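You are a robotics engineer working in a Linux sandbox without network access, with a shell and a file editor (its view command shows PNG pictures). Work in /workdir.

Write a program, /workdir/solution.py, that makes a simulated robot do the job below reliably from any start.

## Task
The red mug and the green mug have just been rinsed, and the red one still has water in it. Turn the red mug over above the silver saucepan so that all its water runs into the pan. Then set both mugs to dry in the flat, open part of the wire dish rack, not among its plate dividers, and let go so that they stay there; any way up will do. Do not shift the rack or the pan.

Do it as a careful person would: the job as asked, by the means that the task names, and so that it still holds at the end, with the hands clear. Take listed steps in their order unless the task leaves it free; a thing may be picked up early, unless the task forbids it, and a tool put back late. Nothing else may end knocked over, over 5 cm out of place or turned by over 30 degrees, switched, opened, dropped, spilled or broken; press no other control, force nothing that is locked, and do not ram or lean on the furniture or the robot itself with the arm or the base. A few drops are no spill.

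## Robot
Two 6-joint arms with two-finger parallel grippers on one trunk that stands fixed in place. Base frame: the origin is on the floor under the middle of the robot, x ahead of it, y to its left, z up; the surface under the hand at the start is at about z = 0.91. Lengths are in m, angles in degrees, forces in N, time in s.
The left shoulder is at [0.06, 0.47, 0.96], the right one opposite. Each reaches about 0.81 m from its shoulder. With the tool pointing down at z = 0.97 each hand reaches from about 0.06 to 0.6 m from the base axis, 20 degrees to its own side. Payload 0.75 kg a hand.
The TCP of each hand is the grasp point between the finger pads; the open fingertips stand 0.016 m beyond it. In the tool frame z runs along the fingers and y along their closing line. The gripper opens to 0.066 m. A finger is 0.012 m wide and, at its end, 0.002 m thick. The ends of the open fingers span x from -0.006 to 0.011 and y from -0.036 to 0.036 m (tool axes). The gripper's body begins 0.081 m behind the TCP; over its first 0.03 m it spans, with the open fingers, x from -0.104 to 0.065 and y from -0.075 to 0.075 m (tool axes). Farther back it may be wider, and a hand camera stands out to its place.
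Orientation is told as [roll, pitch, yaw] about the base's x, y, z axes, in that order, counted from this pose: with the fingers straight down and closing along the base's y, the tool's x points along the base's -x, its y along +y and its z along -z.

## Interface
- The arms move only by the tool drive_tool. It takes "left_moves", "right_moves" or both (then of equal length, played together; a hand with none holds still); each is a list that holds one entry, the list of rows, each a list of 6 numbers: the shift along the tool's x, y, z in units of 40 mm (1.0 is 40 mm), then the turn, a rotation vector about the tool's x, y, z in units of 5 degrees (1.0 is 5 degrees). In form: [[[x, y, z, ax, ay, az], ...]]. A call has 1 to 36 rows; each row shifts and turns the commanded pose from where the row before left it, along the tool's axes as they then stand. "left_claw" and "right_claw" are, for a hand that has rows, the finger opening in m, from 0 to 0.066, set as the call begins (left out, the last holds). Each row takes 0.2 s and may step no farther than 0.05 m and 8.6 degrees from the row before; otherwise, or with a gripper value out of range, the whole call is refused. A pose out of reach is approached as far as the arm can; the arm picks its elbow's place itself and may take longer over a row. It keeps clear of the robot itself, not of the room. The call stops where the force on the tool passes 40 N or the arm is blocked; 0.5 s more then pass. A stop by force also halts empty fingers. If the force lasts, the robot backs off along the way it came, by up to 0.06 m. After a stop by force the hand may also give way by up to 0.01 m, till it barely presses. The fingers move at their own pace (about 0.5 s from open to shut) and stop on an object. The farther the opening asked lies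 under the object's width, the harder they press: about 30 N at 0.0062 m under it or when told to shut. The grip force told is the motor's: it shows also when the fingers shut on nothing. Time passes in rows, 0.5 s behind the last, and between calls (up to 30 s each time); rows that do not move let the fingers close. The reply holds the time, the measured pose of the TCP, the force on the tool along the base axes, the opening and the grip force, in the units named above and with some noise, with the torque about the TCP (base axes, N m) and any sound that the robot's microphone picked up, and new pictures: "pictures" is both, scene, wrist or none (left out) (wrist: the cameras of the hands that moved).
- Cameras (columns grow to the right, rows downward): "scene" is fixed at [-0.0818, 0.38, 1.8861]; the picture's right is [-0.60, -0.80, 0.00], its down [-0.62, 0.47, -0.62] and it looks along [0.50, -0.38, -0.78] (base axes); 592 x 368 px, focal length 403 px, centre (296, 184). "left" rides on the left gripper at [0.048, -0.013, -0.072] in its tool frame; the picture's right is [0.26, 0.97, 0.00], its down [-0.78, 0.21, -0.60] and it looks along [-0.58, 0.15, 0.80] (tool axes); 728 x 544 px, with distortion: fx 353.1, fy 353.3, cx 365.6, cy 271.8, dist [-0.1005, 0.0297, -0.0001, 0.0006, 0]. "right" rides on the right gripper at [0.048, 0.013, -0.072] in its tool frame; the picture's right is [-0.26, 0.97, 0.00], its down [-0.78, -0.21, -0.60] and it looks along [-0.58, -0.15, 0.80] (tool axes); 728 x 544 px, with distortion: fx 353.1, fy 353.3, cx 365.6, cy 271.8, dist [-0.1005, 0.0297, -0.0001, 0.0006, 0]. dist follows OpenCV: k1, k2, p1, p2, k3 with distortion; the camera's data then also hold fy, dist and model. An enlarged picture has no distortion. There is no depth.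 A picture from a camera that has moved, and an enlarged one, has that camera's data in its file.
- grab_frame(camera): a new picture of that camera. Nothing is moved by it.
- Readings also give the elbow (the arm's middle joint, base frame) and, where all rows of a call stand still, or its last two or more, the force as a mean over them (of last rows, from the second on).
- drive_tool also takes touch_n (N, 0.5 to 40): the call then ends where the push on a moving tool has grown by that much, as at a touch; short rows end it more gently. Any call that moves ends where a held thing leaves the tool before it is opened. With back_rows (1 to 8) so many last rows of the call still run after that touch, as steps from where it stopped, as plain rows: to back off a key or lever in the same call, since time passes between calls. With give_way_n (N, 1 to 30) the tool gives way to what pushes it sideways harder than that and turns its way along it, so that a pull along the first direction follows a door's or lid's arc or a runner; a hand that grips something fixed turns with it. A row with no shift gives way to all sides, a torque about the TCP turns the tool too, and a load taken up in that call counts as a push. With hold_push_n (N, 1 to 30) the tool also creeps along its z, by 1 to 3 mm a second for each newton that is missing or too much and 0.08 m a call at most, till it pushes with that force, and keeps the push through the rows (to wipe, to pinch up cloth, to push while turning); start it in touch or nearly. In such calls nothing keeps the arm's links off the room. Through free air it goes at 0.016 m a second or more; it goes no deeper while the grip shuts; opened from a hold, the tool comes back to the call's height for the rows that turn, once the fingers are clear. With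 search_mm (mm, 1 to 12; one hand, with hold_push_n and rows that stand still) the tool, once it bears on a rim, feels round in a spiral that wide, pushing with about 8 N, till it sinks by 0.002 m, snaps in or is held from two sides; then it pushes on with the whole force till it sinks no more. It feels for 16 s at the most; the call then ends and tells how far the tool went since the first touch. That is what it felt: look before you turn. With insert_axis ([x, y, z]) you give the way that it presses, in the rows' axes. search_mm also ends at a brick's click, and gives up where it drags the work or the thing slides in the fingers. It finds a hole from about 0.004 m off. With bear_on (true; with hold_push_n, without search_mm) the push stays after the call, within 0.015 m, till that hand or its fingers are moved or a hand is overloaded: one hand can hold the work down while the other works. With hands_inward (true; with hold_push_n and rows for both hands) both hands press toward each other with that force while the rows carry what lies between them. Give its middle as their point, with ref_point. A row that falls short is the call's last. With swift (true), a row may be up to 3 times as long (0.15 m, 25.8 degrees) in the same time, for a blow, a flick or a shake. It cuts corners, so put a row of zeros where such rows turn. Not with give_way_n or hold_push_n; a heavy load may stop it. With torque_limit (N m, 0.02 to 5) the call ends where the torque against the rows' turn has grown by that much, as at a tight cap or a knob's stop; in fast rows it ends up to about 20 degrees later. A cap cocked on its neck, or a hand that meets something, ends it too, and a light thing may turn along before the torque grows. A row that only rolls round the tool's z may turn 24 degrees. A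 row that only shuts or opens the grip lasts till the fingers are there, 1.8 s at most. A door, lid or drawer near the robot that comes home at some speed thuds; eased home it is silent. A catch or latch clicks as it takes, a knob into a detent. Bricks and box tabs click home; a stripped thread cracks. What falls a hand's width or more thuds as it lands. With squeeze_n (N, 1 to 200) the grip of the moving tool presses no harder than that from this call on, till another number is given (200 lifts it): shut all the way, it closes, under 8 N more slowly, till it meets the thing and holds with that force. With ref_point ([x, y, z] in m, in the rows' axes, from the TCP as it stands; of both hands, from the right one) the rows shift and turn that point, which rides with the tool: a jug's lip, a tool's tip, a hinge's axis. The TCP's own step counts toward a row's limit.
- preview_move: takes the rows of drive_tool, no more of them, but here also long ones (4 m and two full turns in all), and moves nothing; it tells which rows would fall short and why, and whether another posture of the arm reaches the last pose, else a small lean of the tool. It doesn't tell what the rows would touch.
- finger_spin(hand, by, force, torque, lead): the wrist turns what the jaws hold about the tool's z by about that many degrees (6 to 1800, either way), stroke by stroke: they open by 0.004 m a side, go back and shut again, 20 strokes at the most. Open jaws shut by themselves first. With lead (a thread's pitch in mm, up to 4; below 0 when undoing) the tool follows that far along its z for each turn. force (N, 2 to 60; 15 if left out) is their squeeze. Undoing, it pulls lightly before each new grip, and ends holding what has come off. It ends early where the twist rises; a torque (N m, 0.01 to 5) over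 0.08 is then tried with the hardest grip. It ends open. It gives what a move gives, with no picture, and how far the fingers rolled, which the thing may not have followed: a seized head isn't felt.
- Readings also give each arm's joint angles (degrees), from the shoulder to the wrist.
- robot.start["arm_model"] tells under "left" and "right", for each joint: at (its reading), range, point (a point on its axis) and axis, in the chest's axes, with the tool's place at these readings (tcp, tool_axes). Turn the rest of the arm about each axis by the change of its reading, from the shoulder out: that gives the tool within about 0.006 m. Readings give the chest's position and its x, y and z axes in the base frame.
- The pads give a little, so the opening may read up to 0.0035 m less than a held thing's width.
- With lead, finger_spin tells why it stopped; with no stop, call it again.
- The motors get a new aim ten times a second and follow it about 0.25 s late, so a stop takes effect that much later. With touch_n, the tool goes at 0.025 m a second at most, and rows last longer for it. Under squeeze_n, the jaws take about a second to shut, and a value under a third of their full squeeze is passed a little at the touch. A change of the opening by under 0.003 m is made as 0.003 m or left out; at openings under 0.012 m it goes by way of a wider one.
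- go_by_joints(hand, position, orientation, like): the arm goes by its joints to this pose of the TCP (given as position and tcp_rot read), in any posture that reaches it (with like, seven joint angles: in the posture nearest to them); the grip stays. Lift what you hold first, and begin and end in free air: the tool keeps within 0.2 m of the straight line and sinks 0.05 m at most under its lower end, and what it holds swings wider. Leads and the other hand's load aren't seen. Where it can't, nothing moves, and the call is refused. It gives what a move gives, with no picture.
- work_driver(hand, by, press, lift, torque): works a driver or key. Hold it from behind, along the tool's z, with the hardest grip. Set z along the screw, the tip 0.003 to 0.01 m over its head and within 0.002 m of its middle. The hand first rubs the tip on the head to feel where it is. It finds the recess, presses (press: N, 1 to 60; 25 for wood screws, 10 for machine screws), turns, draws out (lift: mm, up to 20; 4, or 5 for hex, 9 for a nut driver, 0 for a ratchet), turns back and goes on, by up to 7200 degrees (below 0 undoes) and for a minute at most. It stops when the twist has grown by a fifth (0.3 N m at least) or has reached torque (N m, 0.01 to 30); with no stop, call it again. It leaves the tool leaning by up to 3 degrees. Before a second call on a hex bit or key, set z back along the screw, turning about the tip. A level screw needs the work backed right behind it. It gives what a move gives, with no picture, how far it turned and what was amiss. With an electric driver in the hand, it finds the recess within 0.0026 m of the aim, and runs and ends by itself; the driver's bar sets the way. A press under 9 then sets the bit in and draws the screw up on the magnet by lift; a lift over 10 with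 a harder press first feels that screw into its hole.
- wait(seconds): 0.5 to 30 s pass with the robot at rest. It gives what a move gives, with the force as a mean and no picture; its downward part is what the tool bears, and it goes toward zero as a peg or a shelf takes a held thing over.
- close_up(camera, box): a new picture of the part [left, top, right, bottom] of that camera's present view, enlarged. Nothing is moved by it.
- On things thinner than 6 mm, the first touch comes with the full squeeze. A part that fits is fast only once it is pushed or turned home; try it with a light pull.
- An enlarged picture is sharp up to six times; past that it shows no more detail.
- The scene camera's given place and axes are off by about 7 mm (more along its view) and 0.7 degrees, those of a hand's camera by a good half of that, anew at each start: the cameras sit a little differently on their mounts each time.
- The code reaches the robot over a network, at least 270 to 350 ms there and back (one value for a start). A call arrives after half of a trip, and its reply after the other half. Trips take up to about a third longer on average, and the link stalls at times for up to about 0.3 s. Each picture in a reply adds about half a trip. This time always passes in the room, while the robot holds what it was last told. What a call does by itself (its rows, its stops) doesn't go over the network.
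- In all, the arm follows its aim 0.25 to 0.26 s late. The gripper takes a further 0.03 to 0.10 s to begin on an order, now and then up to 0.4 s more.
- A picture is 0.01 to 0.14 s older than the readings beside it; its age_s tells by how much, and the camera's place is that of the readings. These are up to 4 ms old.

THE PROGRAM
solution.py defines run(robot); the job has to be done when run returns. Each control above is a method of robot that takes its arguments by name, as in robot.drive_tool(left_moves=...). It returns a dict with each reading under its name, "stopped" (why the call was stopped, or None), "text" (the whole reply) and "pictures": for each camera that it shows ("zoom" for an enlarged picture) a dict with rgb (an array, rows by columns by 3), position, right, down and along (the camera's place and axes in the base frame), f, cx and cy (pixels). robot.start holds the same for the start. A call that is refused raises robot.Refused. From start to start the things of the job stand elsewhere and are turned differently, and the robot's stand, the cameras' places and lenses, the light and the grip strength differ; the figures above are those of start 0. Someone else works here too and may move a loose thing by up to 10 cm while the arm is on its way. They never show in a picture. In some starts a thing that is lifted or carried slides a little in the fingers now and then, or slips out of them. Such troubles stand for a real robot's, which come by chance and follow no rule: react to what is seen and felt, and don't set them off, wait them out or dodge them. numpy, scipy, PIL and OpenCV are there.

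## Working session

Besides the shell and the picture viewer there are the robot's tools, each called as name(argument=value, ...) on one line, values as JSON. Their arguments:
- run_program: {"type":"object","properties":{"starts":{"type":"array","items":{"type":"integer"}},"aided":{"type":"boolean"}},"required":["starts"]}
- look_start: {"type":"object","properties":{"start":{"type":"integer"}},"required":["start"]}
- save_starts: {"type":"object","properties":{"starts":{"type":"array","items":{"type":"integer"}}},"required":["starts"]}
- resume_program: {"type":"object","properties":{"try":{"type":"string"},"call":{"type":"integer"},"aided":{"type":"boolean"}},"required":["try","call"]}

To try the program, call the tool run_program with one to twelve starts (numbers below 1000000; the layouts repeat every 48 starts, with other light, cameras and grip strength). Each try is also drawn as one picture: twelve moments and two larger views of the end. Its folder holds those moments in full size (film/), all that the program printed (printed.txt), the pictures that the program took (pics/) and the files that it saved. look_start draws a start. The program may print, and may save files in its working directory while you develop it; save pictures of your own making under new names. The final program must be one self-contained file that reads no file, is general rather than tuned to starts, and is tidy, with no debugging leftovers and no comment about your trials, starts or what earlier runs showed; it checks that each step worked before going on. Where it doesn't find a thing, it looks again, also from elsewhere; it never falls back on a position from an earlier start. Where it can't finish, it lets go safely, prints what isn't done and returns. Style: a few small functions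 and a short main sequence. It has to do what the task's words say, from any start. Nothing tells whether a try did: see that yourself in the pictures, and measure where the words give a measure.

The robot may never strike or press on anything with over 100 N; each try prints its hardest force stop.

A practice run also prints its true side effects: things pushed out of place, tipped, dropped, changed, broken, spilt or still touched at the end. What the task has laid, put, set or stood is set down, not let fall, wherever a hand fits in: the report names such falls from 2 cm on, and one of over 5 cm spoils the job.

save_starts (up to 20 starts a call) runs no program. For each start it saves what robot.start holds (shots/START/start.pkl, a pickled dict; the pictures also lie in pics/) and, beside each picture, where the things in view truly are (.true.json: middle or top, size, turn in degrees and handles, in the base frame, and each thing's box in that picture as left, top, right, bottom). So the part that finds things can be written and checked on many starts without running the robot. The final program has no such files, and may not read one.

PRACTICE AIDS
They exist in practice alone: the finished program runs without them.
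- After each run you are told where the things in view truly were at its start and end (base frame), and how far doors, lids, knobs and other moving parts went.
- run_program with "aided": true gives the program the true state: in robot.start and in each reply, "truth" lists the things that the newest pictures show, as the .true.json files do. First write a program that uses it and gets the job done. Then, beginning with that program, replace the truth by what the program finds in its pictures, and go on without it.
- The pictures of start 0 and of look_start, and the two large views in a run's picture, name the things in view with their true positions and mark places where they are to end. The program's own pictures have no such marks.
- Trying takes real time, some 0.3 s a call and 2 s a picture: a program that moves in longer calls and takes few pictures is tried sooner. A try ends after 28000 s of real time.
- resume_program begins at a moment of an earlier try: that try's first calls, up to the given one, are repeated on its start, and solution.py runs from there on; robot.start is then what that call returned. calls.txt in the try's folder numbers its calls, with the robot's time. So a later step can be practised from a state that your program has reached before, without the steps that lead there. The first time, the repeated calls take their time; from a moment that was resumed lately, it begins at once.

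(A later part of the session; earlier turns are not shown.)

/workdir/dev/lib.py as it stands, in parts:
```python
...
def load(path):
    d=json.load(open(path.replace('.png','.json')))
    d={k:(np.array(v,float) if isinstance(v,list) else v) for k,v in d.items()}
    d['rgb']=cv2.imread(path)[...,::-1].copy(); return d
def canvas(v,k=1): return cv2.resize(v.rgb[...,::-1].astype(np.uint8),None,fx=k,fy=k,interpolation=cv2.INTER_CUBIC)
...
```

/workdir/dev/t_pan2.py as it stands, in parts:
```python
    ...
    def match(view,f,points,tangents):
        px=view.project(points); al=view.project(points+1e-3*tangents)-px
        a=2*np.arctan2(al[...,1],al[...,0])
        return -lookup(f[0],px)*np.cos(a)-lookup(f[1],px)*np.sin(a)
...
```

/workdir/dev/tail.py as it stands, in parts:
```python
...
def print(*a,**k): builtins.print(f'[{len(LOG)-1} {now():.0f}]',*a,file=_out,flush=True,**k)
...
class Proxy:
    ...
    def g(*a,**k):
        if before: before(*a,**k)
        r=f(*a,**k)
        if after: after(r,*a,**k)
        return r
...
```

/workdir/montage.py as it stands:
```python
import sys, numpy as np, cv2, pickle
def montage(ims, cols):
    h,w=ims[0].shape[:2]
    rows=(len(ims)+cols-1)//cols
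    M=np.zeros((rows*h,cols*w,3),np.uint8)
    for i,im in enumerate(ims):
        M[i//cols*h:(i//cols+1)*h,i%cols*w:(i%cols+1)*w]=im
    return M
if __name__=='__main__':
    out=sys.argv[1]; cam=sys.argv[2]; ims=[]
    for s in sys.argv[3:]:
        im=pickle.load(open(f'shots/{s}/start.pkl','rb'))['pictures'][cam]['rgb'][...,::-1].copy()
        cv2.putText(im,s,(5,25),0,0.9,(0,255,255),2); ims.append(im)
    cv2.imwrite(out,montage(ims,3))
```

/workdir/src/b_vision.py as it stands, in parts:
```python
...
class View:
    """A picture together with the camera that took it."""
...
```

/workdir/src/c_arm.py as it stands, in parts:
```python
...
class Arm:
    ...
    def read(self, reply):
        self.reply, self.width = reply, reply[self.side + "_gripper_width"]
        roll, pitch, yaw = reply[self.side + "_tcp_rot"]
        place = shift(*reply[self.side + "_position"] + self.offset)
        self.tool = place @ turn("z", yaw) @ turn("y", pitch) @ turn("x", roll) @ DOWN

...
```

```bash
cd /workdir; cat dev/l_calls.py; grep -H "STOP" runs/02[0-7]_*/out.txt runs/018*/out.txt runs/019*/out.txt | grep -v "left the tool" | cut -c1-220
```

```text
exec(open('/workdir/dev/lib.py').read())
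L=pickle.load(open(sys.argv[1]+'/log.pkl','rb'))
for i,(n,k,r) in enumerate(L):
    kk={a:(len(b[0]) if a.endswith('moves') else b) for a,b in k.items()}
    print(i,n,kk,r.get('t'),list(r.get('pictures',{})),r.get('stopped'))
runs/023_start1041/out.txt:[53 460] STOP None ['left hand out of reach, approached as far as the arm can: row 31 (row 31: joint 5 at its end (1 is at the shoulder); short by 0.005 m and 5.0 degrees)']
runs/023_start1041/out.txt:[55 462] STOP None ['left hand out of reach, approached as far as the arm can: row 1 (row 1: joint 5 at its end (1 is at the shoulder); short by 0.009 m and 2.0 degrees)']
runs/023_start1041/out.txt:[57 464] STOP None ['left hand out of reach, approached as far as the arm can: row 1 (row 1: joint 5 at its end (1 is at the shoulder); short by 0.006 m and 2.0 degrees)']
runs/023_start1041/out.txt:[59 466] STOP None ['left hand out of reach, approached as far as the arm can: row 1 (row 1: joint 5 at its end (1 is at the shoulder); short by 0.007 m and 3.0 degrees)']
runs/023_start1041/out.txt:[61 469] STOP None ['left hand out of reach, approached as far as the arm can: row 1 (row 1: joint 5 at its end (1 is at the shoulder); short by 0.006 m and 2.0 degrees)']
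runs/023_start1041/out.txt:[63 471] STOP None ['left hand out of reach, approached as far as the arm can: row 1 (row 1: joint 5 at its end (1 is at the shoulder); short by 0.008 m and 3.0 degrees)']
runs/023_start1041/out.txt:[65 474] STOP None ['left hand out of reach, approached as far as the arm can: row 1 (row 1: joint 5 at its end (1 is at the shoulder); short by 0.015 m and 0.0 degrees)']
runs/023_start1041/out.txt:[67 476] STOP None ['left hand out of reach, approached as far as the arm can: row 1 (row 1: joint 5 at its end (1 is at the shoulder); short by 0.018 m and 2.0 degrees)']
runs/023_start1041/out.txt:[69 479] STOP None ['left hand out of reach, approached as far as the arm can: row 1 (row 1: joint 5 at its end (1 is at the shoulder); short by 0.019 m and 3.0 degrees)']
runs/023_start1041/out.txt:[71 481] STOP None ['left hand out of reach, approached as far as the arm can: row 1 (row 1: joint 5 at its end (1 is at the shoulder); short by 0.02 m and 5.0 degrees)']
runs/023_start1041/out.txt:[73 483] STOP None ['left hand out of reach, approached as far as the arm can: row 1 (row 1: joint 5 at its end (1 is at the shoulder); short by 0.013 m and 4.0 degrees)']
runs/023_start1041/out.txt:[75 485] STOP None ['left hand out of reach, approached as far as the arm can: row 1 (row 1: joint 5 at its end (1 is at the shoulder); short by 0.014 m and 5.0 degrees)']
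runs/023_start1041/out.txt:[77 488] STOP None ['left hand out of reach, approached as far as the arm can: row 1 (row 1: joint 5 at its end (1 is at the shoulder); short by 0.019 m and 0.0 degrees)']
runs/023_start1041/out.txt:[79 491] STOP None ['left hand out of reach, approached as far as the arm can: row 1 (row 1: joint 5 at its end (1 is at the shoulder); short by 0.019 m and 2.0 degrees)']
runs/023_start1041/out.txt:[81 493] STOP None ['left hand out of reach, approached as far as the arm can: row 1 (row 1: joint 5 at its end (1 is at the shoulder); short by 0.02 m and 3.0 degrees)']
runs/023_start1041/out.txt:[83 495] STOP None ['left hand out of reach, approached as far as the arm can: row 1 (row 1: joint 5 at its end (1 is at the shoulder); short by 0.019 m and 5.0 degrees)']
runs/023_start1041/out.txt:[85 497] STOP None ['left hand out of reach, approached as far as the arm can: row 1 (row 1: joint 5 at its end (1 is at the shoulder); short by 0.01 m and 2.0 degrees)']
runs/023_start1041/out.txt:[87 500] STOP None ['left hand out of reach, approached as far as the arm can: row 1 (row 1: joint 5 at its end (1 is at the shoulder); short by 0.01 m and 3.0 degrees)']
runs/023_start1041/out.txt:[89 503] STOP None ['left hand out of reach, approached as far as the arm can: row 1 (row 1: joint 5 at its end (1 is at the shoulder); short by 0.02 m and 0.0 degrees)']
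runs/023_start1041/out.txt:[91 505] STOP None ['left hand out of reach, approached as far as the arm can: row 1 (row 1: joint 5 at its end (1 is at the shoulder); short by 0.021 m and 2.0 degrees)']
runs/023_start1041/out.txt:[93 508] STOP None ['left hand out of reach, approached as far as the arm can: row 1 (row 1: joint 5 at its end (1 is at the shoulder); short by 0.021 m and 3.0 degrees)']
runs/023_start1041/out.txt:[95 510] STOP None ['left hand out of reach, approached as far as the arm can: row 1 (row 1: joint 5 at its end (1 is at the shoulder); short by 0.022 m and 5.0 degrees)']
runs/023_start1041/out.txt:[97 512] STOP None ['left hand out of reach, approached as far as the arm can: row 1 (row 1: joint 5 at its end (1 is at the shoulder); short by 0.016 m and 4.0 degrees)']
runs/023_start1041/out.txt:[99 514] STOP None ['left hand out of reach, approached as far as the arm can: row 1 (row 1: joint 5 at its end (1 is at the shoulder); short by 0.017 m and 5.0 degrees)']
runs/023_start1041/out.txt:[101 518] STOP None ['left hand out of reach, approached as far as the arm can: row 1 (row 1: joint 5 at its end (1 is at the shoulder); short by 0.021 m and 0.0 degrees)']
runs/023_start1041/out.txt:[103 520] STOP None ['left hand out of reach, approached as far as the arm can: row 1 (row 1: joint 5 at its end (1 is at the shoulder); short by 0.021 m and 2.0 degrees)']
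runs/023_start1041/out.txt:[105 522] STOP None ['left hand out of reach, approached as far as the arm can: row 1 (row 1: joint 5 at its end (1 is at the shoulder); short by 0.022 m and 3.0 degrees)']
runs/023_start1041/out.txt:[107 524] STOP None ['left hand out of reach, approached as far as the arm can: row 1 (row 1: joint 5 at its end (1 is at the shoulder); short by 0.024 m and 5.0 degrees)']
runs/023_start1041/out.txt:[109 527] STOP None ['left hand out of reach, approached as far as the arm can: row 1 (row 1: joint 5 at its end (1 is at the shoulder); short by 0.015 m and 4.0 degrees)']
runs/023_start1041/out.txt:[111 529] STOP None ['left hand out of reach, approached as far as the arm can: row 1 (row 1: joint 5 at its end (1 is at the shoulder); short by 0.017 m and 5.0 degrees)']
runs/023_start1041/out.txt:[113 532] STOP None ['left hand out of reach, approached as far as the arm can: row 1 (row 1: joint 5 at its end (1 is at the shoulder); short by 0.023 m and 0.0 degrees)']
runs/023_start1041/out.txt:[115 534] STOP None ['left hand out of reach, approached as far as the arm can: row 1 (row 1: joint 5 at its end (1 is at the shoulder); short by 0.022 m and 2.0 degrees)']
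runs/023_start1041/out.txt:[117 536] STOP None ['left hand out of reach, approached as far as the arm can: row 1 (row 1: joint 5 at its end (1 is at the shoulder); short by 0.024 m and 3.0 degrees)']
runs/023_start1041/out.txt:[119 539] STOP None ['left hand out of reach, approached as far as the arm can: row 1 (row 1: joint 5 at its end (1 is at the shoulder); short by 0.023 m and 5.0 degrees)']
runs/023_start1041/out.txt:[121 541] STOP None ['left hand out of reach, approached as far as the arm can: row 1 (row 1: joint 5 at its end (1 is at the shoulder); short by 0.01 m and 2.0 degrees)']
runs/023_start1041/out.txt:[123 543] STOP None ['left hand out of reach, approached as far as the arm can: row 1 (row 1: joint 5 at its end (1 is at the shoulder); short by 0.011 m and 3.0 degrees)']
runs/023_start1041/out.txt:[125 546] STOP None ['left hand out of reach, approached as far as the arm can: row 1 (row 1: joint 5 at its end (1 is at the shoulder); short by 0.022 m and 0.0 degrees)']
runs/023_start1041/out.txt:[127 548] STOP None ['left hand out of reach, approached as far as the arm can: row 1 (row 1: joint 5 at its end (1 is at the shoulder); short by 0.023 m and 2.0 degrees)']
runs/023_start1041/out.txt:[129 551] STOP None ['left hand out of reach, approached as far as the arm can: row 1 (row 1: joint 5 at its end (1 is at the shoulder); short by 0.021 m and 4.0 degrees)']
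runs/023_start1041/out.txt:[131 553] STOP None ['left hand out of reach, approached as far as the arm can: row 1 (row 1: joint 5 at its end (1 is at the shoulder); short by 0.013 m and 3.0 degrees)']
runs/023_start1041/out.txt:[133 555] STOP None ['left hand out of reach, approached as far as the arm can: row 1 (row 1: joint 5 at its end (1 is at the shoulder); short by 0.007 m and 2.0 degrees)']
runs/023_start1041/out.txt:[135 557] STOP None ['left hand out of reach, approached as far as the arm can: row 1 (row 1: joint 5 at its end (1 is at the shoulder); short by 0.008 m and 3.0 degrees)']
runs/023_start1041/out.txt:[137 561] STOP None ['left hand out of reach, approached as far as the arm can: row 1 (row 1: joint 5 at its end (1 is at the shoulder); short by 0.022 m and 0.0 degrees)']
runs/023_start1041/out.txt:[139 563] STOP None ['left hand out of reach, approached as far as the arm can: row 1 (row 1: joint 5 at its end (1 is at the shoulder); short by 0.022 m and 2.0 degrees)']
runs/023_start1041/out.txt:[141 565] STOP None ['left hand out of reach, approached as far as the arm can: row 1 (row 1: joint 5 at its end (1 is at the shoulder); short by 0.022 m and 4.0 degrees)']
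runs/023_start1041/out.txt:[143 568] STOP None ['left hand out of reach, approached as far as the arm can: row 1 (row 1: joint 5 at its end (1 is at the shoulder); short by 0.01 m and 2.0 degrees)']
runs/023_start1041/out.txt:[145 570] STOP None ['left hand out of reach, approached as far as the arm can: row 1 (row 1: joint 5 at its end (1 is at the shoulder); short by 0.009 m and 3.0 degrees)']
runs/023_start1041/out.txt:[147 572] STOP None ['left hand out of reach, approached as far as the arm can: row 2 (row 2: joint 5 at its end (1 is at the shoulder); short by 0.013 m and 5.0 degrees)']
runs/023_start1041/out.txt:[149 575] STOP None ['left hand out of reach, approached as far as the arm can: row 1 (row 1: joint 5 at its end (1 is at the shoulder); short by 0.022 m and 0.0 degrees)']
runs/023_start1041/out.txt:[151 578] STOP None ['left hand out of reach, approached as far as the arm can: row 1 (row 1: joint 5 at its end (1 is at the shoulder); short by 0.021 m and 2.0 degrees)']
runs/023_start1041/out.txt:[153 580] STOP None ['left hand out of reach, approached as far as the arm can: row 1 (row 1: joint 5 at its end (1 is at the shoulder); short by 0.02 m and 4.0 degrees)']
runs/023_start1041/out.txt:[155 582] STOP None ['left hand out of reach, approached as far as the arm can: row 1 (row 1: joint 5 at its end (1 is at the shoulder); short by 0.009 m and 2.0 degrees)']
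runs/023_start1041/out.txt:[157 584] STOP None ['left hand out of reach, approached as far as the arm can: row 1 (row 1: joint 5 at its end (1 is at the shoulder); short by 0.008 m and 2.0 degrees)']
runs/023_start1041/out.txt:[159 586] STOP None ['left hand out of reach, approached as far as the arm can: row 2 (row 2: joint 5 at its end (1 is at the shoulder); short by 0.008 m and 2.0 degrees)']
runs/023_start1041/out.txt:[161 590] STOP None ['left hand out of reach, approached as far as the arm can: row 1 (row 1: joint 5 at its end (1 is at the shoulder); short by 0.016 m and 0.0 degrees)']
runs/023_start1041/out.txt:[163 592] STOP None ['left hand out of reach, approached as far as the arm can: row 1 (row 1: joint 5 at its end (1 is at the shoulder); short by 0.017 m and 2.0 degrees)']
runs/023_start1041/out.txt:[165 595] STOP None ['left hand out of reach, approached as far as the arm can: row 1 (row 1: joint 5 at its end (1 is at the shoulder); short by 0.012 m and 2.0 degrees)']
runs/023_start1041/out.txt:[167 597] STOP None ['left hand out of reach, approached as far as the arm can: row 2 (row 2: joint 5 at its end (1 is at the shoulder); short by 0.015 m and 4.0 degrees)']
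runs/023_start1041/out.txt:[169 600] STOP None ['left hand out of reach, approached as far as the arm can: row 3 (row 3: joint 5 at its end (1 is at the shoulder); short by 0.015 m and 5.0 degrees)']
runs/024_start23/out.txt:[26 222] STOP None ['left hand out of reach, approached as far as the arm can: row 22 (row 22: joint 6 at its end (1 is at the shoulder); short by 0.004 m and 3.0 degrees)']
runs/024_start23/out.txt:[28 224] STOP None ['left hand out of reach, approached as far as the arm can: row 1 (row 1: joint 6 at its end (1 is at the shoulder); short by 0.009 m and 3.0 degrees)']
runs/025_start1110/out.txt:[136 342] STOP stopped in row 1 (left hand): the force on the tool passed its limit at 40 N (the readings are from after the stop); the commanded pose is now the measured one []
runs/026_start1041/out.txt:[84 217] STOP stopped in row 4 (left hand): the force on the tool passed its limit at 40 N (the readings are from after the stop); the commanded pose is now the measured one []
runs/027_start1150/out.txt:[48 170] STOP None ['left hand out of reach, approached as far as the arm can: row 4 (row 4: the arm is stretched; short by 0.003 m and 0.0 degrees)']
runs/018_start14/out.txt:[92 254] STOP stopped in row 2 (left hand): the force on the tool passed its limit at 40 N (the readings are from after the stop); the commanded pose is now the measured one []
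runs/018_start14/out.txt:[93 256] STOP stopped in row 2 (left hand): the force on the tool passed its limit at 40 N (the readings are from after the stop); the commanded pose is now the measured one []
runs/018_start38/out.txt:[141 344] STOP stopped in row 2 (left hand): the force on the tool passed its limit at 40 N (the readings are from after the stop); the commanded pose is now the measured one []
runs/018_start46/out.txt:[46 138] STOP stopped in row 7 (right hand): the force on the tool passed its limit at 40 N (the readings are from after the stop); the commanded pose is now the measured one []
runs/018_start46/out.txt:[47 141] STOP stopped in row 8 (right hand): the force on the tool passed its limit at 40 N (the readings are from after the stop); the commanded pose is now the measured one []
runs/018_start46/out.txt:[48 142] STOP stopped in row 5 (right hand): the force on the tool passed its limit at 40 N (the readings are from after the stop); the commanded pose is now the measured one []
runs/018_start46/out.txt:[49 145] STOP stopped in row 10 (right hand): the force on the tool passed its limit at 40 N (the readings are from after the stop); the commanded pose is now the measured one []
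runs/018_start46/out.txt:[50 147] STOP stopped in row 3 (right hand): the force on the tool passed its limit at 40 N (the readings are from after the stop); the commanded pose is now the measured one []
runs/018_start46/out.txt:[51 149] STOP stopped in row 3 (right hand): the force on the tool passed its limit at 40 N (the readings are from after the stop); the commanded pose is now the measured one []
runs/018_start46/out.txt:[52 154] STOP stopped in row 14 (right hand): the force on the tool passed its limit at 40 N (the readings are from after the stop); the commanded pose is now the measured one []
runs/018_start46/out.txt:[70 201] STOP stopped in row 7 (right hand): the force on the tool passed its limit at 40 N (the readings are from after the stop); the commanded pose is now the measured one []
runs/018_start46/out.txt:[71 203] STOP stopped in row 5 (right hand): the force on the tool passed its limit at 40 N (the readings are from after the stop); the commanded pose is now the measured one []
runs/018_start46/out.txt:[72 204] STOP stopped in row 3 (right hand): the force on the tool passed its limit at 40 N (the readings are from after the stop); the commanded pose is now the measured one []
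runs/018_start46/out.txt:[73 210] STOP stopped in row 10 (right hand): the force on the tool passed its limit at 40 N (the readings are from after the stop); the commanded pose is now the measured one []
runs/018_start46/out.txt:[74 212] STOP stopped in row 4 (right hand): the force on the tool passed its limit at 40 N (the readings are from after the stop); the commanded pose is now the measured one []
runs/018_start46/out.txt:[75 213] STOP stopped in row 3 (right hand): the force on the tool passed its limit at 40 N (the readings are from after the stop); the commanded pose is now the measured one []
```

```bash
cd /workdir; cat > dev/l_lower.py <<'EOF'
exec(open('/workdir/dev/lib.py').read())
import re
for d in sorted(sum([glob.glob(f'runs/{p}*') for p in sys.argv[1:]],[])):
    try: L=pickle.load(open(d+'/log.pkl','rb'))
    except OSError: continue
    for l in open(d+'/out.txt'):
        m=re.match(r'\[(\d+) \d+\] == put_down (\w+)',l)
        if not m: continue
        i,side=int(m[1]),m[2]; out=[]
        for n,k,r in L[i+1:i+20]:
            if n!='drive_tool' or side+'_claw' in k: break
            out.append('%.0f:%.0f%s'%((r[side+'_position'][2]-1)*1000,r[side+'_wrist_force'][2],'!' if r['stopped'] else ''))
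        print(d[5:],i,side[0],np.round(r.get(side+'_position',[0,0])[:2],2),' '.join(out))
EOF
python dev/l_lower.py 025 026 020 | cut -c1-170
```

```text
020_start1009 60 r [ 0.61 -0.09] 51:-13 44:-12 36:-0 30:11 29:12 29:16 29:16
020_start1009 97 l [0.55 0.23] 44:-12 37:-13 36:4 26:4 20:12 20:14 19:16 19:15
020_start1011 58 r [ 0.55 -0.08] 60:-14 60:-4 48:-14 33:12 32:11 32:12 31:14 31:15 30:16
020_start1011 100 l [0.51 0.2 ] 38:-13 32:-15 27:-13 22:5 18:16 17:18
020_start1013 61 r [ 0.4 -0. ] 46:-12 32:-11 29:-11 16:-11 12:5 5:13 5:16
020_start1013 105 l [0.54 0.32] 64:5 45:2 38:-4 29:-10 26:-4 22:6 17:14 17:18
020_start1013 144 l [0.53 0.28] 46:6 34:-10 31:-2 28:5 17:10 15:14
020_start1018 62 r [0 0] 48:3 40:3 29:3 19:0 19:3 13:3 3:2 -1:3 -8:3 -14:3 -18:4 -19:6 -20:9 137:-10 152:-8 158:-11 164:-5 171:1
020_start1018 84 r [0 0] 70:3 44:3 38:4 28:2 20:2 17:4 7:2 2:4 -4:3 -9:4 -16:3 -21:3 -25:5 -26:6 -26:9 164:-10 196:-10 171:-9
020_start1018 106 r [0 0] 48:4 40:3 29:4 22:3 15:3 10:4 3:3 -3:4 -8:4 -15:4 -22:4 -27:3 -30:4 -31:7 -33:8 139:-12 145:-1 165:-2
020_start1018 128 r [0 0] 67:3 41:2 31:3 21:3 12:1 10:4 4:3 -4:3 -10:4 -16:3 -23:3 -29:2 -36:3 -37:4 -38:5 155:-10 168:-8
020_start1018 149 r [0 0] 64:4 40:4 36:0 27:3 19:3 14:3 7:3 0:3 -5:3 -12:2 -20:2 -22:2 -27:3 -35:2 -39:4 -40:5 153:-11 165:-9
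020_start1018 171 r [0 0] 63:4 36:1 29:3 20:4 14:3 7:3 -0:4 -5:3 -11:2 -17:3 -23:4 -33:2 -34:4 -39:3 -39:8 154:-10 160:-1 163:-3
020_start1018 193 r [0 0] 67:3 41:3 36:-0 28:3 21:4 12:3 8:3 3:4 -3:3 -10:3 -15:3 -23:2 -27:3 -34:2 -39:4 -39:8 159:-10 168:-9
020_start1018 215 r [ 0.56 -0.01] 65:3 41:2 33:0 24:4 18:3 13:4 6:3 -2:2 -4:3 -11:3 -17:4 -28:3 -28:3 -35:3 -39:4 -39:8 157:-10 160:-9 165:-9
020_start1018 238 r [0 0] 67:2 41:4 34:1 27:3 18:3 12:3 5:3 1:2 -7:3 -13:4 -19:4 -26:3 -32:3 -33:3 -37:4 -39:10 159:-10 164:-10
020_start1018 260 r [0 0] 69:3 40:2 36:2 24:4 19:3 12:3 3:3 0:3 -6:4 -16:3 -17:3 -23:3 -31:3 -38:4 -40:3 -40:4 160:-11 167:-6
020_start1018 282 r [0 0] 69:4 43:3 36:3 26:3 19:2 12:3 7:4 2:3 -6:1 -12:2 -15:3 -27:2 -30:3 -36:2 -40:4 -39:7 162:-11 169:-3
020_start1018 304 r [0 0] 71:3 43:3 41:3 30:3 22:4 12:1 8:3 6:3 -1:3 -8:4 -15:3 -21:3 -27:3 -36:4 -39:3 -40:5 163:-10 168:-8
020_start1018 326 r [0 0] 68:3 40:2 35:3 24:2 17:4 9:3 7:4 0:3 -5:4 -14:3 -17:4 -25:4 -30:3 -39:2 -40:5 -39:9 159:-10 163:-8
020_start1018 348 r [ 0.57 -0.01] 68:4 38:1 31:3 20:4 13:3 7:4 1:2 -7:2 -11:3 -18:2 -22:4 -31:4 -34:3 -40:4 -39:7 161:-10
020_start1020 67 r [ 0.58 -0.12] 79:-15 61:-4 56:5 46:-12 30:4 30:11 29:12 29:12 29:15 28:17 28:18
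020_start1020 103 l [0.58 0.17] 47:-13 39:-14 34:-12 24:13 24:10 24:14 24:16
020_start1022 61 r [0.4  0.01] 23:-14 11:-14 7:-14 1:15 0:16 -0:18 -1:21
020_start1022 107 l [0.73 0.33] 55:-12 48:-13 42:-13 27:5 23:10 23:10 22:11 22:12 22:14 22:16
020_start1022 146 l [0.71 0.18] 55:-14 51:-14 44:-4 37:-1 27:6 27:11 27:13 27:15 27:17
020_start1027 61 r [ 0.56 -0.06] 46:-14 36:-15 29:6 20:13 20:11 20:13 19:14 19:16 19:17
020_start1027 95 l [0.52 0.2 ] 57:-13 48:-12 40:5 38:13 37:14 34:13 33:17
020_start1033 61 r [0.41 0.02] 30:-13 32:-12 20:-12 15:5 5:9 3:12 2:13 1:16 1:18
020_start1033 97 l [0.59 0.35] 56:-5 48:-14 40:-15 37:3 25:6 22:15 22:18
020_start1033 133 l [0.6  0.21] 58:-13 51:-13 43:-15 40:5 26:13 26:15 26:17 26:19
020_start1039 62 r [0.41 0.01] 48:-13 38:-12 25:-14 18:5 6:-3 6:3 5:14 4:15 4:17
020_start1039 102 l [0.53 0.35] 46:-11 39:-12 36:4 31:12 30:14
020_start1039 162 l [0.53 0.21] 63:-13 47:-7 41:-13 34:4 21:11 20:11 20:16
020_start1041 67 r [0.35 0.04] 48:-11 33:-2 26:-11 14:-11 11:3 7:14 7:13
020_start1041 101 l [0.53 0.36] 62:0 54:3 50:3 37:-12 36:-12 34:5 28:14 28:20
020_start1048 93 r [ 0.33 -0.02] 51:-11 38:-11 28:-12 15:4 11:10 10:12 10:15
020_start1048 127 l [0.54 0.2 ] 42:-13 34:-14 28:4 18:13 18:12 18:15 18:18
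020_start1048 165 l [0.58 0.06] 56:-12 50:-12 43:-13 24:8 24:9 24:11 24:12 24:14 23:15 23:17
020_start1054 61 r [0.46 0.  ] 65:4 38:0 33:4 22:3 16:4 11:4 4:4 -1:4 -8:4 -14:3 -21:4 -25:4 -27:6 -29:9 157:-11 168:-10 180:-6 175:-10 171:-9
020_start1054 92 r [0 0] 61:4 39:2 33:3 21:3 17:5 10:4 3:5 -5:2 -8:2 -13:4 -20:3 -28:4 -29:6 -31:8 156:-12 165:2
020_start1054 112 r [0 0] 63:4 40:4 31:4 22:3 16:4 10:4 4:4 -4:4 -9:5 -16:4 -22:2 -29:4 -31:4 -33:6 -34:8 158:-12 183:-10 169:-8
020_start1054 134 r [0 0] 47:4 38:4 27:4 20:4 13:4 7:3 2:3 -4:3 -11:2 -17:3 -20:4 -24:5 -33:3 -34:9 142:-13 152:-11 157:-12 164:-5
020_start1054 161 r [0 0] 62:4 42:4 38:4 27:4 20:4 14:3 6:3 3:4 -5:4 -9:4 -16:4 -23:3 -28:3 -34:4 -36:6 160:-13 169:-11
020_start1054 182 r [0 0] 60:4 39:4 34:3 22:4 17:4 12:4 4:3 -2:4 -6:3 -14:4 -19:4 -26:4 -30:3 -35:6 -38:8 160:-13 166:2 163:2
020_start1054 204 r [0 0] 59:4 36:0 28:4 20:5 12:4 6:4 0:4 -6:4 -12:2 -16:4 -23:4 -30:4 -36:4 -38:6 -40:8 159:-13 183:-10 169:-9
020_start1054 226 r [0 0] 44:3 35:2 25:4 18:3 11:4 6:4 -2:4 -5:3 -12:3 -18:4 -24:3 -32:4 -34:3 -38:5 -41:8 142:-10 148:1 160:0
020_start1054 248 r [ 0.41 -0.01] 55:6 34:-1 33:-1 26:2 19:2 15:4 8:4 0:4 -7:3 -11:4 -17:4 -24:3 -29:4 -36:3 -39:5 -41:8 154:-13 156:-12 162:-12
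020_start1054 271 r [ 0.4  -0.01] 60:5 36:4 30:0 21:3 16:4 10:4 3:4 -6:1 -9:2 -13:2 -20:4 -28:2 -35:2 -38:3 -39:5 -41:7 157:-13 166:-11 168:-11
020_start1054 296 r [0 0] 44:4 37:4 25:4 18:4 10:4 4:2 -1:4 -7:4 -14:3 -19:5 -25:3 -32:3 -38:4 -40:5 -42:6 143:-12 168:-9 165:-5
020_start1054 318 r [0 0] 41:3 36:4 25:3 19:3 12:3 5:3 2:4 -4:3 -13:3 -17:3 -27:3 -31:3 -35:4 -40:4 -42:6 138:-13 164:-10
020_start1054 339 r [0 0] 42:3 35:3 22:3 16:3 8:1 7:3 0:4 -10:2 -12:3 -18:2 -24:3 -31:3 -39:2 -40:6 -42:7 137:-13 142:0 161:-1
020_start1054 361 r [ 0.39 -0.  ] 55:3 32:-1 23:2 19:4 10:3 4:4 -2:3 -7:2 -14:3 -20:4 -26:2 -31:3 -39:3 -41:5 -43:8 155:-13
025_start1108 66 r [ 0.43 -0.  ] 35:-12 21:-13 20:4 14:6 9:15 8:18
025_start1108 124 l [0.65 0.41] 49:-15 44:-16 38:-15 29:13 29:14 28:16 28:17
025_start1108 161 l [0.71 0.31] 61:-14 54:-14 47:-6 31:12 31:11 31:14 31:15
025_start1110 59 r [ 0.43 -0.02] 29:-14 17:-15 12:-6 -0:5 -3:12 -4:14 -4:18 -4:19
025_start1110 95 l [0.6  0.29] 56:-15 50:-17 35:6 28:11 28:12 28:13 28:17 28:17
025_start1110 132 l [0.62 0.16] 62:-14 60:-13 51:-16 47:7! 48:3 33:11 33:10 33:11 33:13 32:15
025_start1112 64 r [0.45 0.01] 32:-10 19:-10 15:4 6:12 4:7 4:16 4:17
025_start1112 98 l [0.69 0.28] 72:-12 69:4 64:2 50:-12 50:-1 39:3 35:10 34:10 34:13 34:15
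025_start1112 138 l [0.69 0.23] 70:1 61:-10 57:-7 39:2 42:-7 44:-2 39:-0 31:1 31:6
025_start1114 60 r [ 0.53 -0.1 ] 55:-12 36:-9 34:-9 20:-12 14:-10 8:13 7:4 5:15
025_start1114 133 r [ 0.53 -0.06] 38:-10 37:0 21:-11 14:-2 8:11 7:12 6:12 6:16
025_start1114 178 l [0.54 0.1 ] 45:-12 31:-11 18:-12 7:4 1:8 0:12 -0:13
025_start1114 219 l [0.72 0.26] 57:-12 56:-7 46:-10 40:4 30:11 30:12
025_start1115 64 r [ 0.42 -0.06] 45:3 23:-8 10:-7 8:-1 5:3 4:10 3:16
025_start1115 99 l [0.55 0.24] 35:-13 29:-14 27:-2 21:5 15:16 15:17
025_start1115 133 l [0.56 0.11] 47:-12 46:-7 36:-13 35:4 30:6 21:14 21:13
025_start1117 78 l [0.68 0.26] 61:-12 54:-13 46:4 36:8 36:10 36:10 36:12 35:13 35:13
025_start1119 59 r [0.38 0.01] 31:-12 18:-12 10:3 2:13 0:13 -1:15 -1:17
025_start1119 102 l [0.58 0.29] 54:-13 47:-12 41:-13 35:3 25:14 25:15 24:17
025_start1119 157 l [0.68 0.23] 84:-13 62:-12 58:-0 51:-12 40:1 31:8 31:6 31:11 31:11 31:13 30:14
025_start1121 58 r [ 0.44 -0.01] 33:-12 20:-12 14:-6 2:12 2:12 1:9 0:16 -1:18
025_start1121 103 l [0.57 0.26] 56:-14 44:-10 35:-15 28:6 18:13 18:17 18:19
025_start1121 140 l [0.58 0.2 ] 38:-12 30:-13 30:-2 19:5 18:12 17:14 17:18
025_start1122 63 r [0.39 0.03] 46:-9 32:-8 20:-10 14:2 6:6 6:14 6:16
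025_start1122 106 l [0.7  0.38] 59:-13 52:-12 44:-13 37:-11 27:4 23:11 23:11 23:13 23:15 22:16
025_start1122 143 l [0.7  0.26] 47:-14 40:-12 28:-2 24:9 24:9 24:10 24:12 24:14 24:16 24:16
025_start1124 58 r [ 0.33 -0.  ] 52:-14 40:-14 28:-14 25:1 11:13 10:15 10:18 9:20
025_start1124 93 l [0.66 0.34] 59:-15 54:-15 47:-14 36:9 35:14 35:16 35:14
025_start1124 129 l [0.66 0.2 ] 60:-12 51:-13 44:-12 36:5 30:4 23:11 23:12 23:12 23:17
025_start1128 59 r [0.4  0.02] 33:-11 21:-10 17:4 9:3 6:7 5:13 5:15
025_start1128 94 l [0.53 0.31] 52:-12 45:-10 38:-12 34:5 25:4 24:16
025_start1128 125 l [0.53 0.11] 69:-13 53:-12 51:-5 38:-13 34:-7 24:3 20:12 20:15 20:17
025_start1150 45 r [ 0.47 -0.07] 38:-13 24:-14 21:5 14:4 8:13 8:17
025_start1150 99 l [0.62 0.21] 58:-16 58:3 53:-2 40:-15 38:7 27:12 26:16 24:16 24:18 23:20
026_start1039 44 l [0.4  0.33] 8:3 -4:4 -10:4 -15:4 -18:12 -19:24
026_start1039 81 l [0.4  0.33] -7:4 -18:4 -23:4 -28:6 -30:13
026_start1041 44 r [ 0.3  -0.07] -0:3 -12:3 -19:3 -26:3 -30:12 -30:19
026_start1041 74 l [0 0] -5:3 -6:-4 -5:-13 -2:-13 -2:3 -6:3 -17:5 -20:15 -24:23 -24:3! 117:-14
026_start1041 106 r [ 0.29 -0.06] -10:2 -6:-9 -4:-9 -8:2 -18:3 -25:3 -30:8 -30:19
026_start1048 45 r [ 0.36 -0.06] 20:3 14:4 -5:-9 -8:-8 -9:3 -14:8 -16:16
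026_start1048 75 l [0.36 0.15] -9:4 -10:0 -13:0 -13:-7 -20:-0 -23:-0 -26:2 -30:1 -32:14 -32:17
026_start1048 113 r [ 0.36 -0.05] 8:-3 -10:-5 -13:-9 -15:3 -20:6 -21:16
026_start1048 149 l [0.36 0.15] -13:2 -18:3 -28:3 -34:2 -36:7 -36:17
026_start1108 40 r [ 0.38 -0.01] -6:-10 -4:-12 -2:-6 -1:-8 1:-12 0:4 -6:2 -22:4 -23:14
026_start1108 72 l [0.43 0.27] -4:2 -5:-5 2:-9 2:-13 0:2 -5:2 -10:2 -15:5 -21:12 -22:29
026_start1108 108 r [ 0.38 -0.01] -6:-12 -3:-11 0:-12 -5:-12 -7:4 -14:4 -22:10 -22:19
026_start1108 140 l [0.43 0.26] -6:2 -4:0 3:-2 -3:2 -10:1 -13:3 -16:5 -20:14 -22:28
026_start1117 46 r [ 0.37 -0.01] 2:1 -15:-11 -15:-2 -17:4 -21:14 -21:18
026_start1117 76 l [0.41 0.25] -0:3 -12:4 -17:4 -22:4 -25:13 -26:22
026_start1117 109 r [ 0.37 -0.01] -2:-7 -0:-8 2:-12 4:-8 -1:-12 -7:2 -18:3 -22:13 -22:9
026_start1150 64 l [0 0] -1:15 -4:21 122:-18
```

```bash
cd /workdir; python dev/l_calls.py runs/025_start1117 | sed -n '30,62p' | cut -c1-150; cut -c1-200 runs/025_start1117/out.txt | sed -n '14,50p'; cat dev/l_pics.py
```

```text
29 drive_tool {'right_moves': 3} 100.3 [] None
30 drive_tool {'right_moves': 2} 101.6 [] None
31 grab_frame {'camera': 'right'} None ['right'] None
32 drive_tool {'right_moves': 3} 103.5 [] None
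33 drive_tool {'right_moves': 2} 104.8 [] None
34 grab_frame {'camera': 'right'} None ['right'] None
35 drive_tool {'right_moves': 2} 106.6 [] None
36 drive_tool {'right_moves': 5, 'right_claw': 0.0} 108.8 [] None
37 drive_tool {'right_moves': 24} 113.8 [] stopped in row 18 (right hand): the held thing left the tool; the commanded pose is now the measured one
38 drive_tool {'right_moves': 36} 121.8 [] None
39 drive_tool {'right_moves': 16} 125.9 [] None
40 close_up {'camera': 'scene', 'box': [289, 204, 372, 287]} None ['zoom'] None
41 close_up {'camera': 'scene', 'box': [236, 228, 325, 316]} None ['zoom'] None
42 drive_tool {'left_moves': 32, 'left_claw': 0.042} 135.9 [] None
43 grab_frame {'camera': 'left'} None ['left'] None
44 drive_tool {'left_moves': 13, 'left_claw': 0.042} 144.6 [] None
45 drive_tool {'left_moves': 2} 145.8 [] None
46 grab_frame {'camera': 'left'} None ['left'] None
47 drive_tool {'left_moves': 3} 148.8 [] None
48 drive_tool {'left_moves': 2} 150.0 [] None
49 grab_frame {'camera': 'left'} None ['left'] None
50 drive_tool {'left_moves': 31} 157.6 [] None
51 close_up {'camera': 'scene', 'box': [236, 228, 325, 316]} None ['zoom'] None
52 grab_frame {'camera': 'scene'} None ['scene'] None
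53 close_up {'camera': 'scene', 'box': [116, 196, 194, 274]} None ['zoom'] None
54 close_up {'camera': 'scene', 'box': [239, 225, 327, 313]} None ['zoom'] None
55 close_up {'camera': 'scene', 'box': [128, 182, 203, 257]} None ['zoom'] None
56 close_up {'camera': 'scene', 'box': [216, 239, 307, 330]} None ['zoom'] None
57 drive_tool {'left_moves': 33, 'left_claw': 0.042} 172.5 [] None
58 grab_frame {'camera': 'left'} None ['left'] None
59 drive_tool {'left_moves': 6, 'left_claw': 0.042} 176.3 [] None
60 grab_frame {'camera': 'left'} None ['left'] None
61 drive_tool {'left_moves': 11, 'left_claw': 0.042} 184.4 [] None
[34 105]   confirm [-0.7 -0.5 -1.8] (0.306 -0.010 0.910 h88 t3) m=(73, 144)
[37 114] STOP stopped in row 18 (right hand): the held thing left the tool; the commanded pose is now the measured one []
[37 114] Setback: the mug is not in the fingers
[40 126] locate red mug 0.11 (0.351 0.013 0.949 h98 t90) T[0.422, 0.055, 0.941] yaw96.0 tilt89 mine [0.398 0.02  0.93 ] axis 8 m=(94, 169)
[40 126] Not done: the red mug has fallen over, and what it held is spilt
[41 126] locate green mug 0.11 (0.361 0.207 0.910 h-93 t0) T(0.386 0.226 0.909 h-93 t0) tilt0 m=(60, 177)
[43 136] locate green mug 0.12 (0.363 0.206 0.910 h-91 t0) T(0.386 0.226 0.909 h-93 t0) tilt0 m=(124, 173)
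[43 136] plan [2.2 1.4 1.1 2.8 7.2 2.9 2.6 1.8 4.4] [-1.32  0.13 31.52  0.    0.48  0.09 -0.   29.55  0.04 11.78 21.21] 1.41
[43 136] == pick_up left
[46 146]   confirm [-1.3 -1.2  0.5] (0.360 0.204 0.911 h-89 t1) m=(104, 159)
[49 150]   confirm None None m=(2, 131)
[49 150] Setback: the green mug has been moved
[51 158] locate green mug 0.11 None T(0.400 0.294 0.909 h-92 t0) tilt0 m=(34, 168)
[53 158] locate green mug 0.07 None T(0.400 0.294 0.909 h-92 t0) tilt0 m=(23, 185)
[54 158] locate green mug 0.07 None T(0.400 0.294 0.909 h-92 t0) tilt0 m=(32, 174)
[55 158] locate green mug 0.07 None T(0.400 0.294 0.909 h-92 t0) tilt0 m=(24, 184)
[56 158] locate green mug 0.07 None T(0.400 0.294 0.909 h-92 t0) tilt0 m=(44, 179)
[58 172] locate green mug 0.2 (0.374 0.274 0.910 h-92 t0) T(0.400 0.294 0.909 h-92 t0) tilt0 m=(165, 198)
[60 176] locate green mug 0.12 (0.376 0.275 0.910 h-90 t0) T(0.400 0.294 0.909 h-92 t0) tilt0 m=(137, 175)
[60 176] plan [1.7 1.6 1.2 2.7 6.2 3.1 2.6 1.7 2.1] [-24.75   0.67  33.5    0.     0.     0.09   0.    25.8    0.     9.39  24.44] 1.22
[60 176] == pick_up left
[63 186]   confirm [-0.6  3.1 -1.7] (0.374 0.277 0.908 h-89 t0) m=(104, 156)
[66 190]   confirm [-0.2 -0.9 -0.5] (0.374 0.277 0.908 h-90 t0) m=(84, 145)
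[68 192]   confirm [-0.1 -1.1 -0.8] (0.374 0.274 0.907 h-90 t1) m=(71, 143)
[72 202]   grasp slid 9.2 tip(lean 33 t 6.7 r 36.0 z 75.7) tip(lean 28 t 9.8 r 36.2 z 75.8) w 0.0055 (0.381 0.274 1.050 h-95 t6) T(0.402 0.296 1.053 h-97 t0) tilt6 m=(75, 149)
[72 202] plan [1.5 1.4 1.  2.7] [ 0.09  0.   36.57  0.   10.73 24.49] 1.16
[75 212] locate dish rack 0.11 (0.605 0.097 0.910 h92 t0) T(0.631 0.119 0.910 h94 t0) m=(765, 959) rack=0.56
[76 212] locate saucepan 0.11 (0.570 -0.296 0.910 h13 t0) T(0.610 -0.277 0.910 h13 t0) pan=0.8 at=[ 0.57  -0.296]
[77 212] locate red mug 0.11 (0.349 0.014 0.949 h-83 t90) T[0.422, 0.055, 0.941] yaw96.0 tilt89 mine [0.397 0.013 0.931] axis 7 m=(77, 171)
[78 212]   grasp slid 10.3 tip(lean 28 t 9.8 r 36.2 z 75.8) tip(lean 30 t 9.8 r 37.0 z 81.6) w 0.0044 (0.677 0.192 1.071 h-29 t22) T(0.687 0.223 1.075 h-39 t0) tilt19 m=(62, 137)
[78 212] == put_down left
[87 231]   lowered [ 2.8  3.9 -6. ] [1.7 3.7 4.7] [18.1, -5.2, 13.2] (0.682 0.195 0.937 h-30 t13)
[92 247] locate green mug 0.11 (0.675 0.196 0.934 h-30 t0) T(0.698 0.221 0.933 h-29 t0) tilt0 m=(110, 176)
[93 247] locate red mug 0.11 (0.351 0.012 0.949 h97 t90) T[0.422, 0.055, 0.941] yaw96.0 tilt89 mine [0.396 0.035 0.94 ] axis 7 m=(103, 169)
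[96 261] locate red mug 0.12 (0.355 0.013 0.949 h98 t90) T[0.422, 0.055, 0.941] yaw96.0 tilt89 mine [0.4   0.036 0.939] axis 8 m=(116, 185)
[96 261] plan [ 0.9  0.5  0.6  2.8  6.7 -1.9  2.8 -3.8  1.2] [ 45.84  -0.93  42.     0.03   2.12  -0.03   0.01 -13.42   0.03  11.28  18.86] 1.45
[96 261] plan [ 0.4  0.1 -1.   2.9  4.6 -2.9  2.9 -4.3  1.2] [54.78  0.97 42.    0.08  3.99 -0.14  0.02 -5.91  0.03 11.65 21.53] 1.90
exec(open('/workdir/dev/lib.py').read())
L=pickle.load(open(f'runs/{sys.argv[1]}/log.pkl','rb'))
P=[(i,p) for i,(n,k,r) in enumerate(L) for c,p in (r.get('pictures') or {}).items() if c in('left','right') and i>=int(sys.argv[2])][:int(sys.argv[3])]
ims=[]
for i,p in P:
    im=cv2.resize(canvas(View(p)),(485,363),interpolation=cv2.INTER_AREA); cv2.putText(im,str(i),(3,20),0,0.7,(0,255,255),2); ims.append(im)
while len(ims)%3: ims.append(ims[0]*0)
cv2.imwrite('v/g.png',np.vstack([np.hstack(ims[i:i+3]) for i in range(0,len(ims),3)]))
```

```bash
cd /workdir; python - <<'EOF'
exec(open('/workdir/dev/lib.py').read())
L=pickle.load(open('runs/025_start1117/log.pkl','rb'))
a=canvas(View(L[0][2]['pictures']['scene']),1.3); b=canvas(View(L[52][2]['pictures']['scene']),1.3)
cv2.imwrite('v/g.png',np.hstack([a,b]))
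for i in (0,39,50): print(i,L[i][2]['left_joint angles'],L[i][2]['left_elbow'],L[i][2]['left_position'],L[i][2]['right_joint angles'])
print(L[0][2]['pictures']['scene']['position'], L[0][2]['arm_model']['left'])
EOF
```

```text
0 [0.1, -19.3, 0.0, 90.8, -0.1, 108.9, 0.1] [0.0172, 0.4701, 1.263] [0.3006, 0.47, 1.1583] [0.0, -19.2, 0.0, 90.7, 0.1, 108.8, 0.1]
39 [-80.7, -18.6, 0.0, 90.7, 0.5, 109.0, -0.7] [0.054, 0.431, 1.2631] [0.101, 0.7088, 1.1558] [-81.2, -17.8, 0.0, 92.1, 2.3, 107.7, -1.6]
50 [-81.0, -17.3, 0.0, 91.5, 1.2, 108.2, -1.2] [0.0551, 0.4379, 1.2641] [0.1026, 0.7143, 1.1464] [-81.3, -18.3, 0.0, 92.5, 2.2, 108.0, -1.4]
[-0.425  1.25   2.013] {'at': [0.1, -19.27, 0.0, 90.77, -0.13, 108.87, 0.13], 'range': [[-175.0, 175.0], [-104.0, 70.0], [0.0, 0.0], [2.0, 178.0], [-175.0, 175.0], [-105.0, 126.0], [-175.0, 175.0]], 'point': [[0.06, 0.47, -0.0481], [0.06, 0.47, 0.0], [0.06, 0.47, 0.0], [0.0172, 0.4701, 0.3028], [0.2069, 0.4697, 0.3663], [0.3017, 0.4696, 0.398], [0.301, 0.4698, 0.2933]], 'axis': [[0.0, 0.0, -1.0], [0.0018, 1.0, 0.0], [0.0, 0.0, 0.0], [0.0018, 1.0, 0.0], [-0.9483, 0.0017, -0.3173], [0.001, 1.0, 0.0021], [0.0065, -0.0021, 1.0]], 'slides': [False, False, False, False, False, False, False], 'tcp': [0.3005, 0.47, 0.1983], 'tool_axes': [[-1.0, -0.0021, 0.0057], [-0.0021, 1.0, 0.0021], [-0.0057, 0.0021, -1.0]]}
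```

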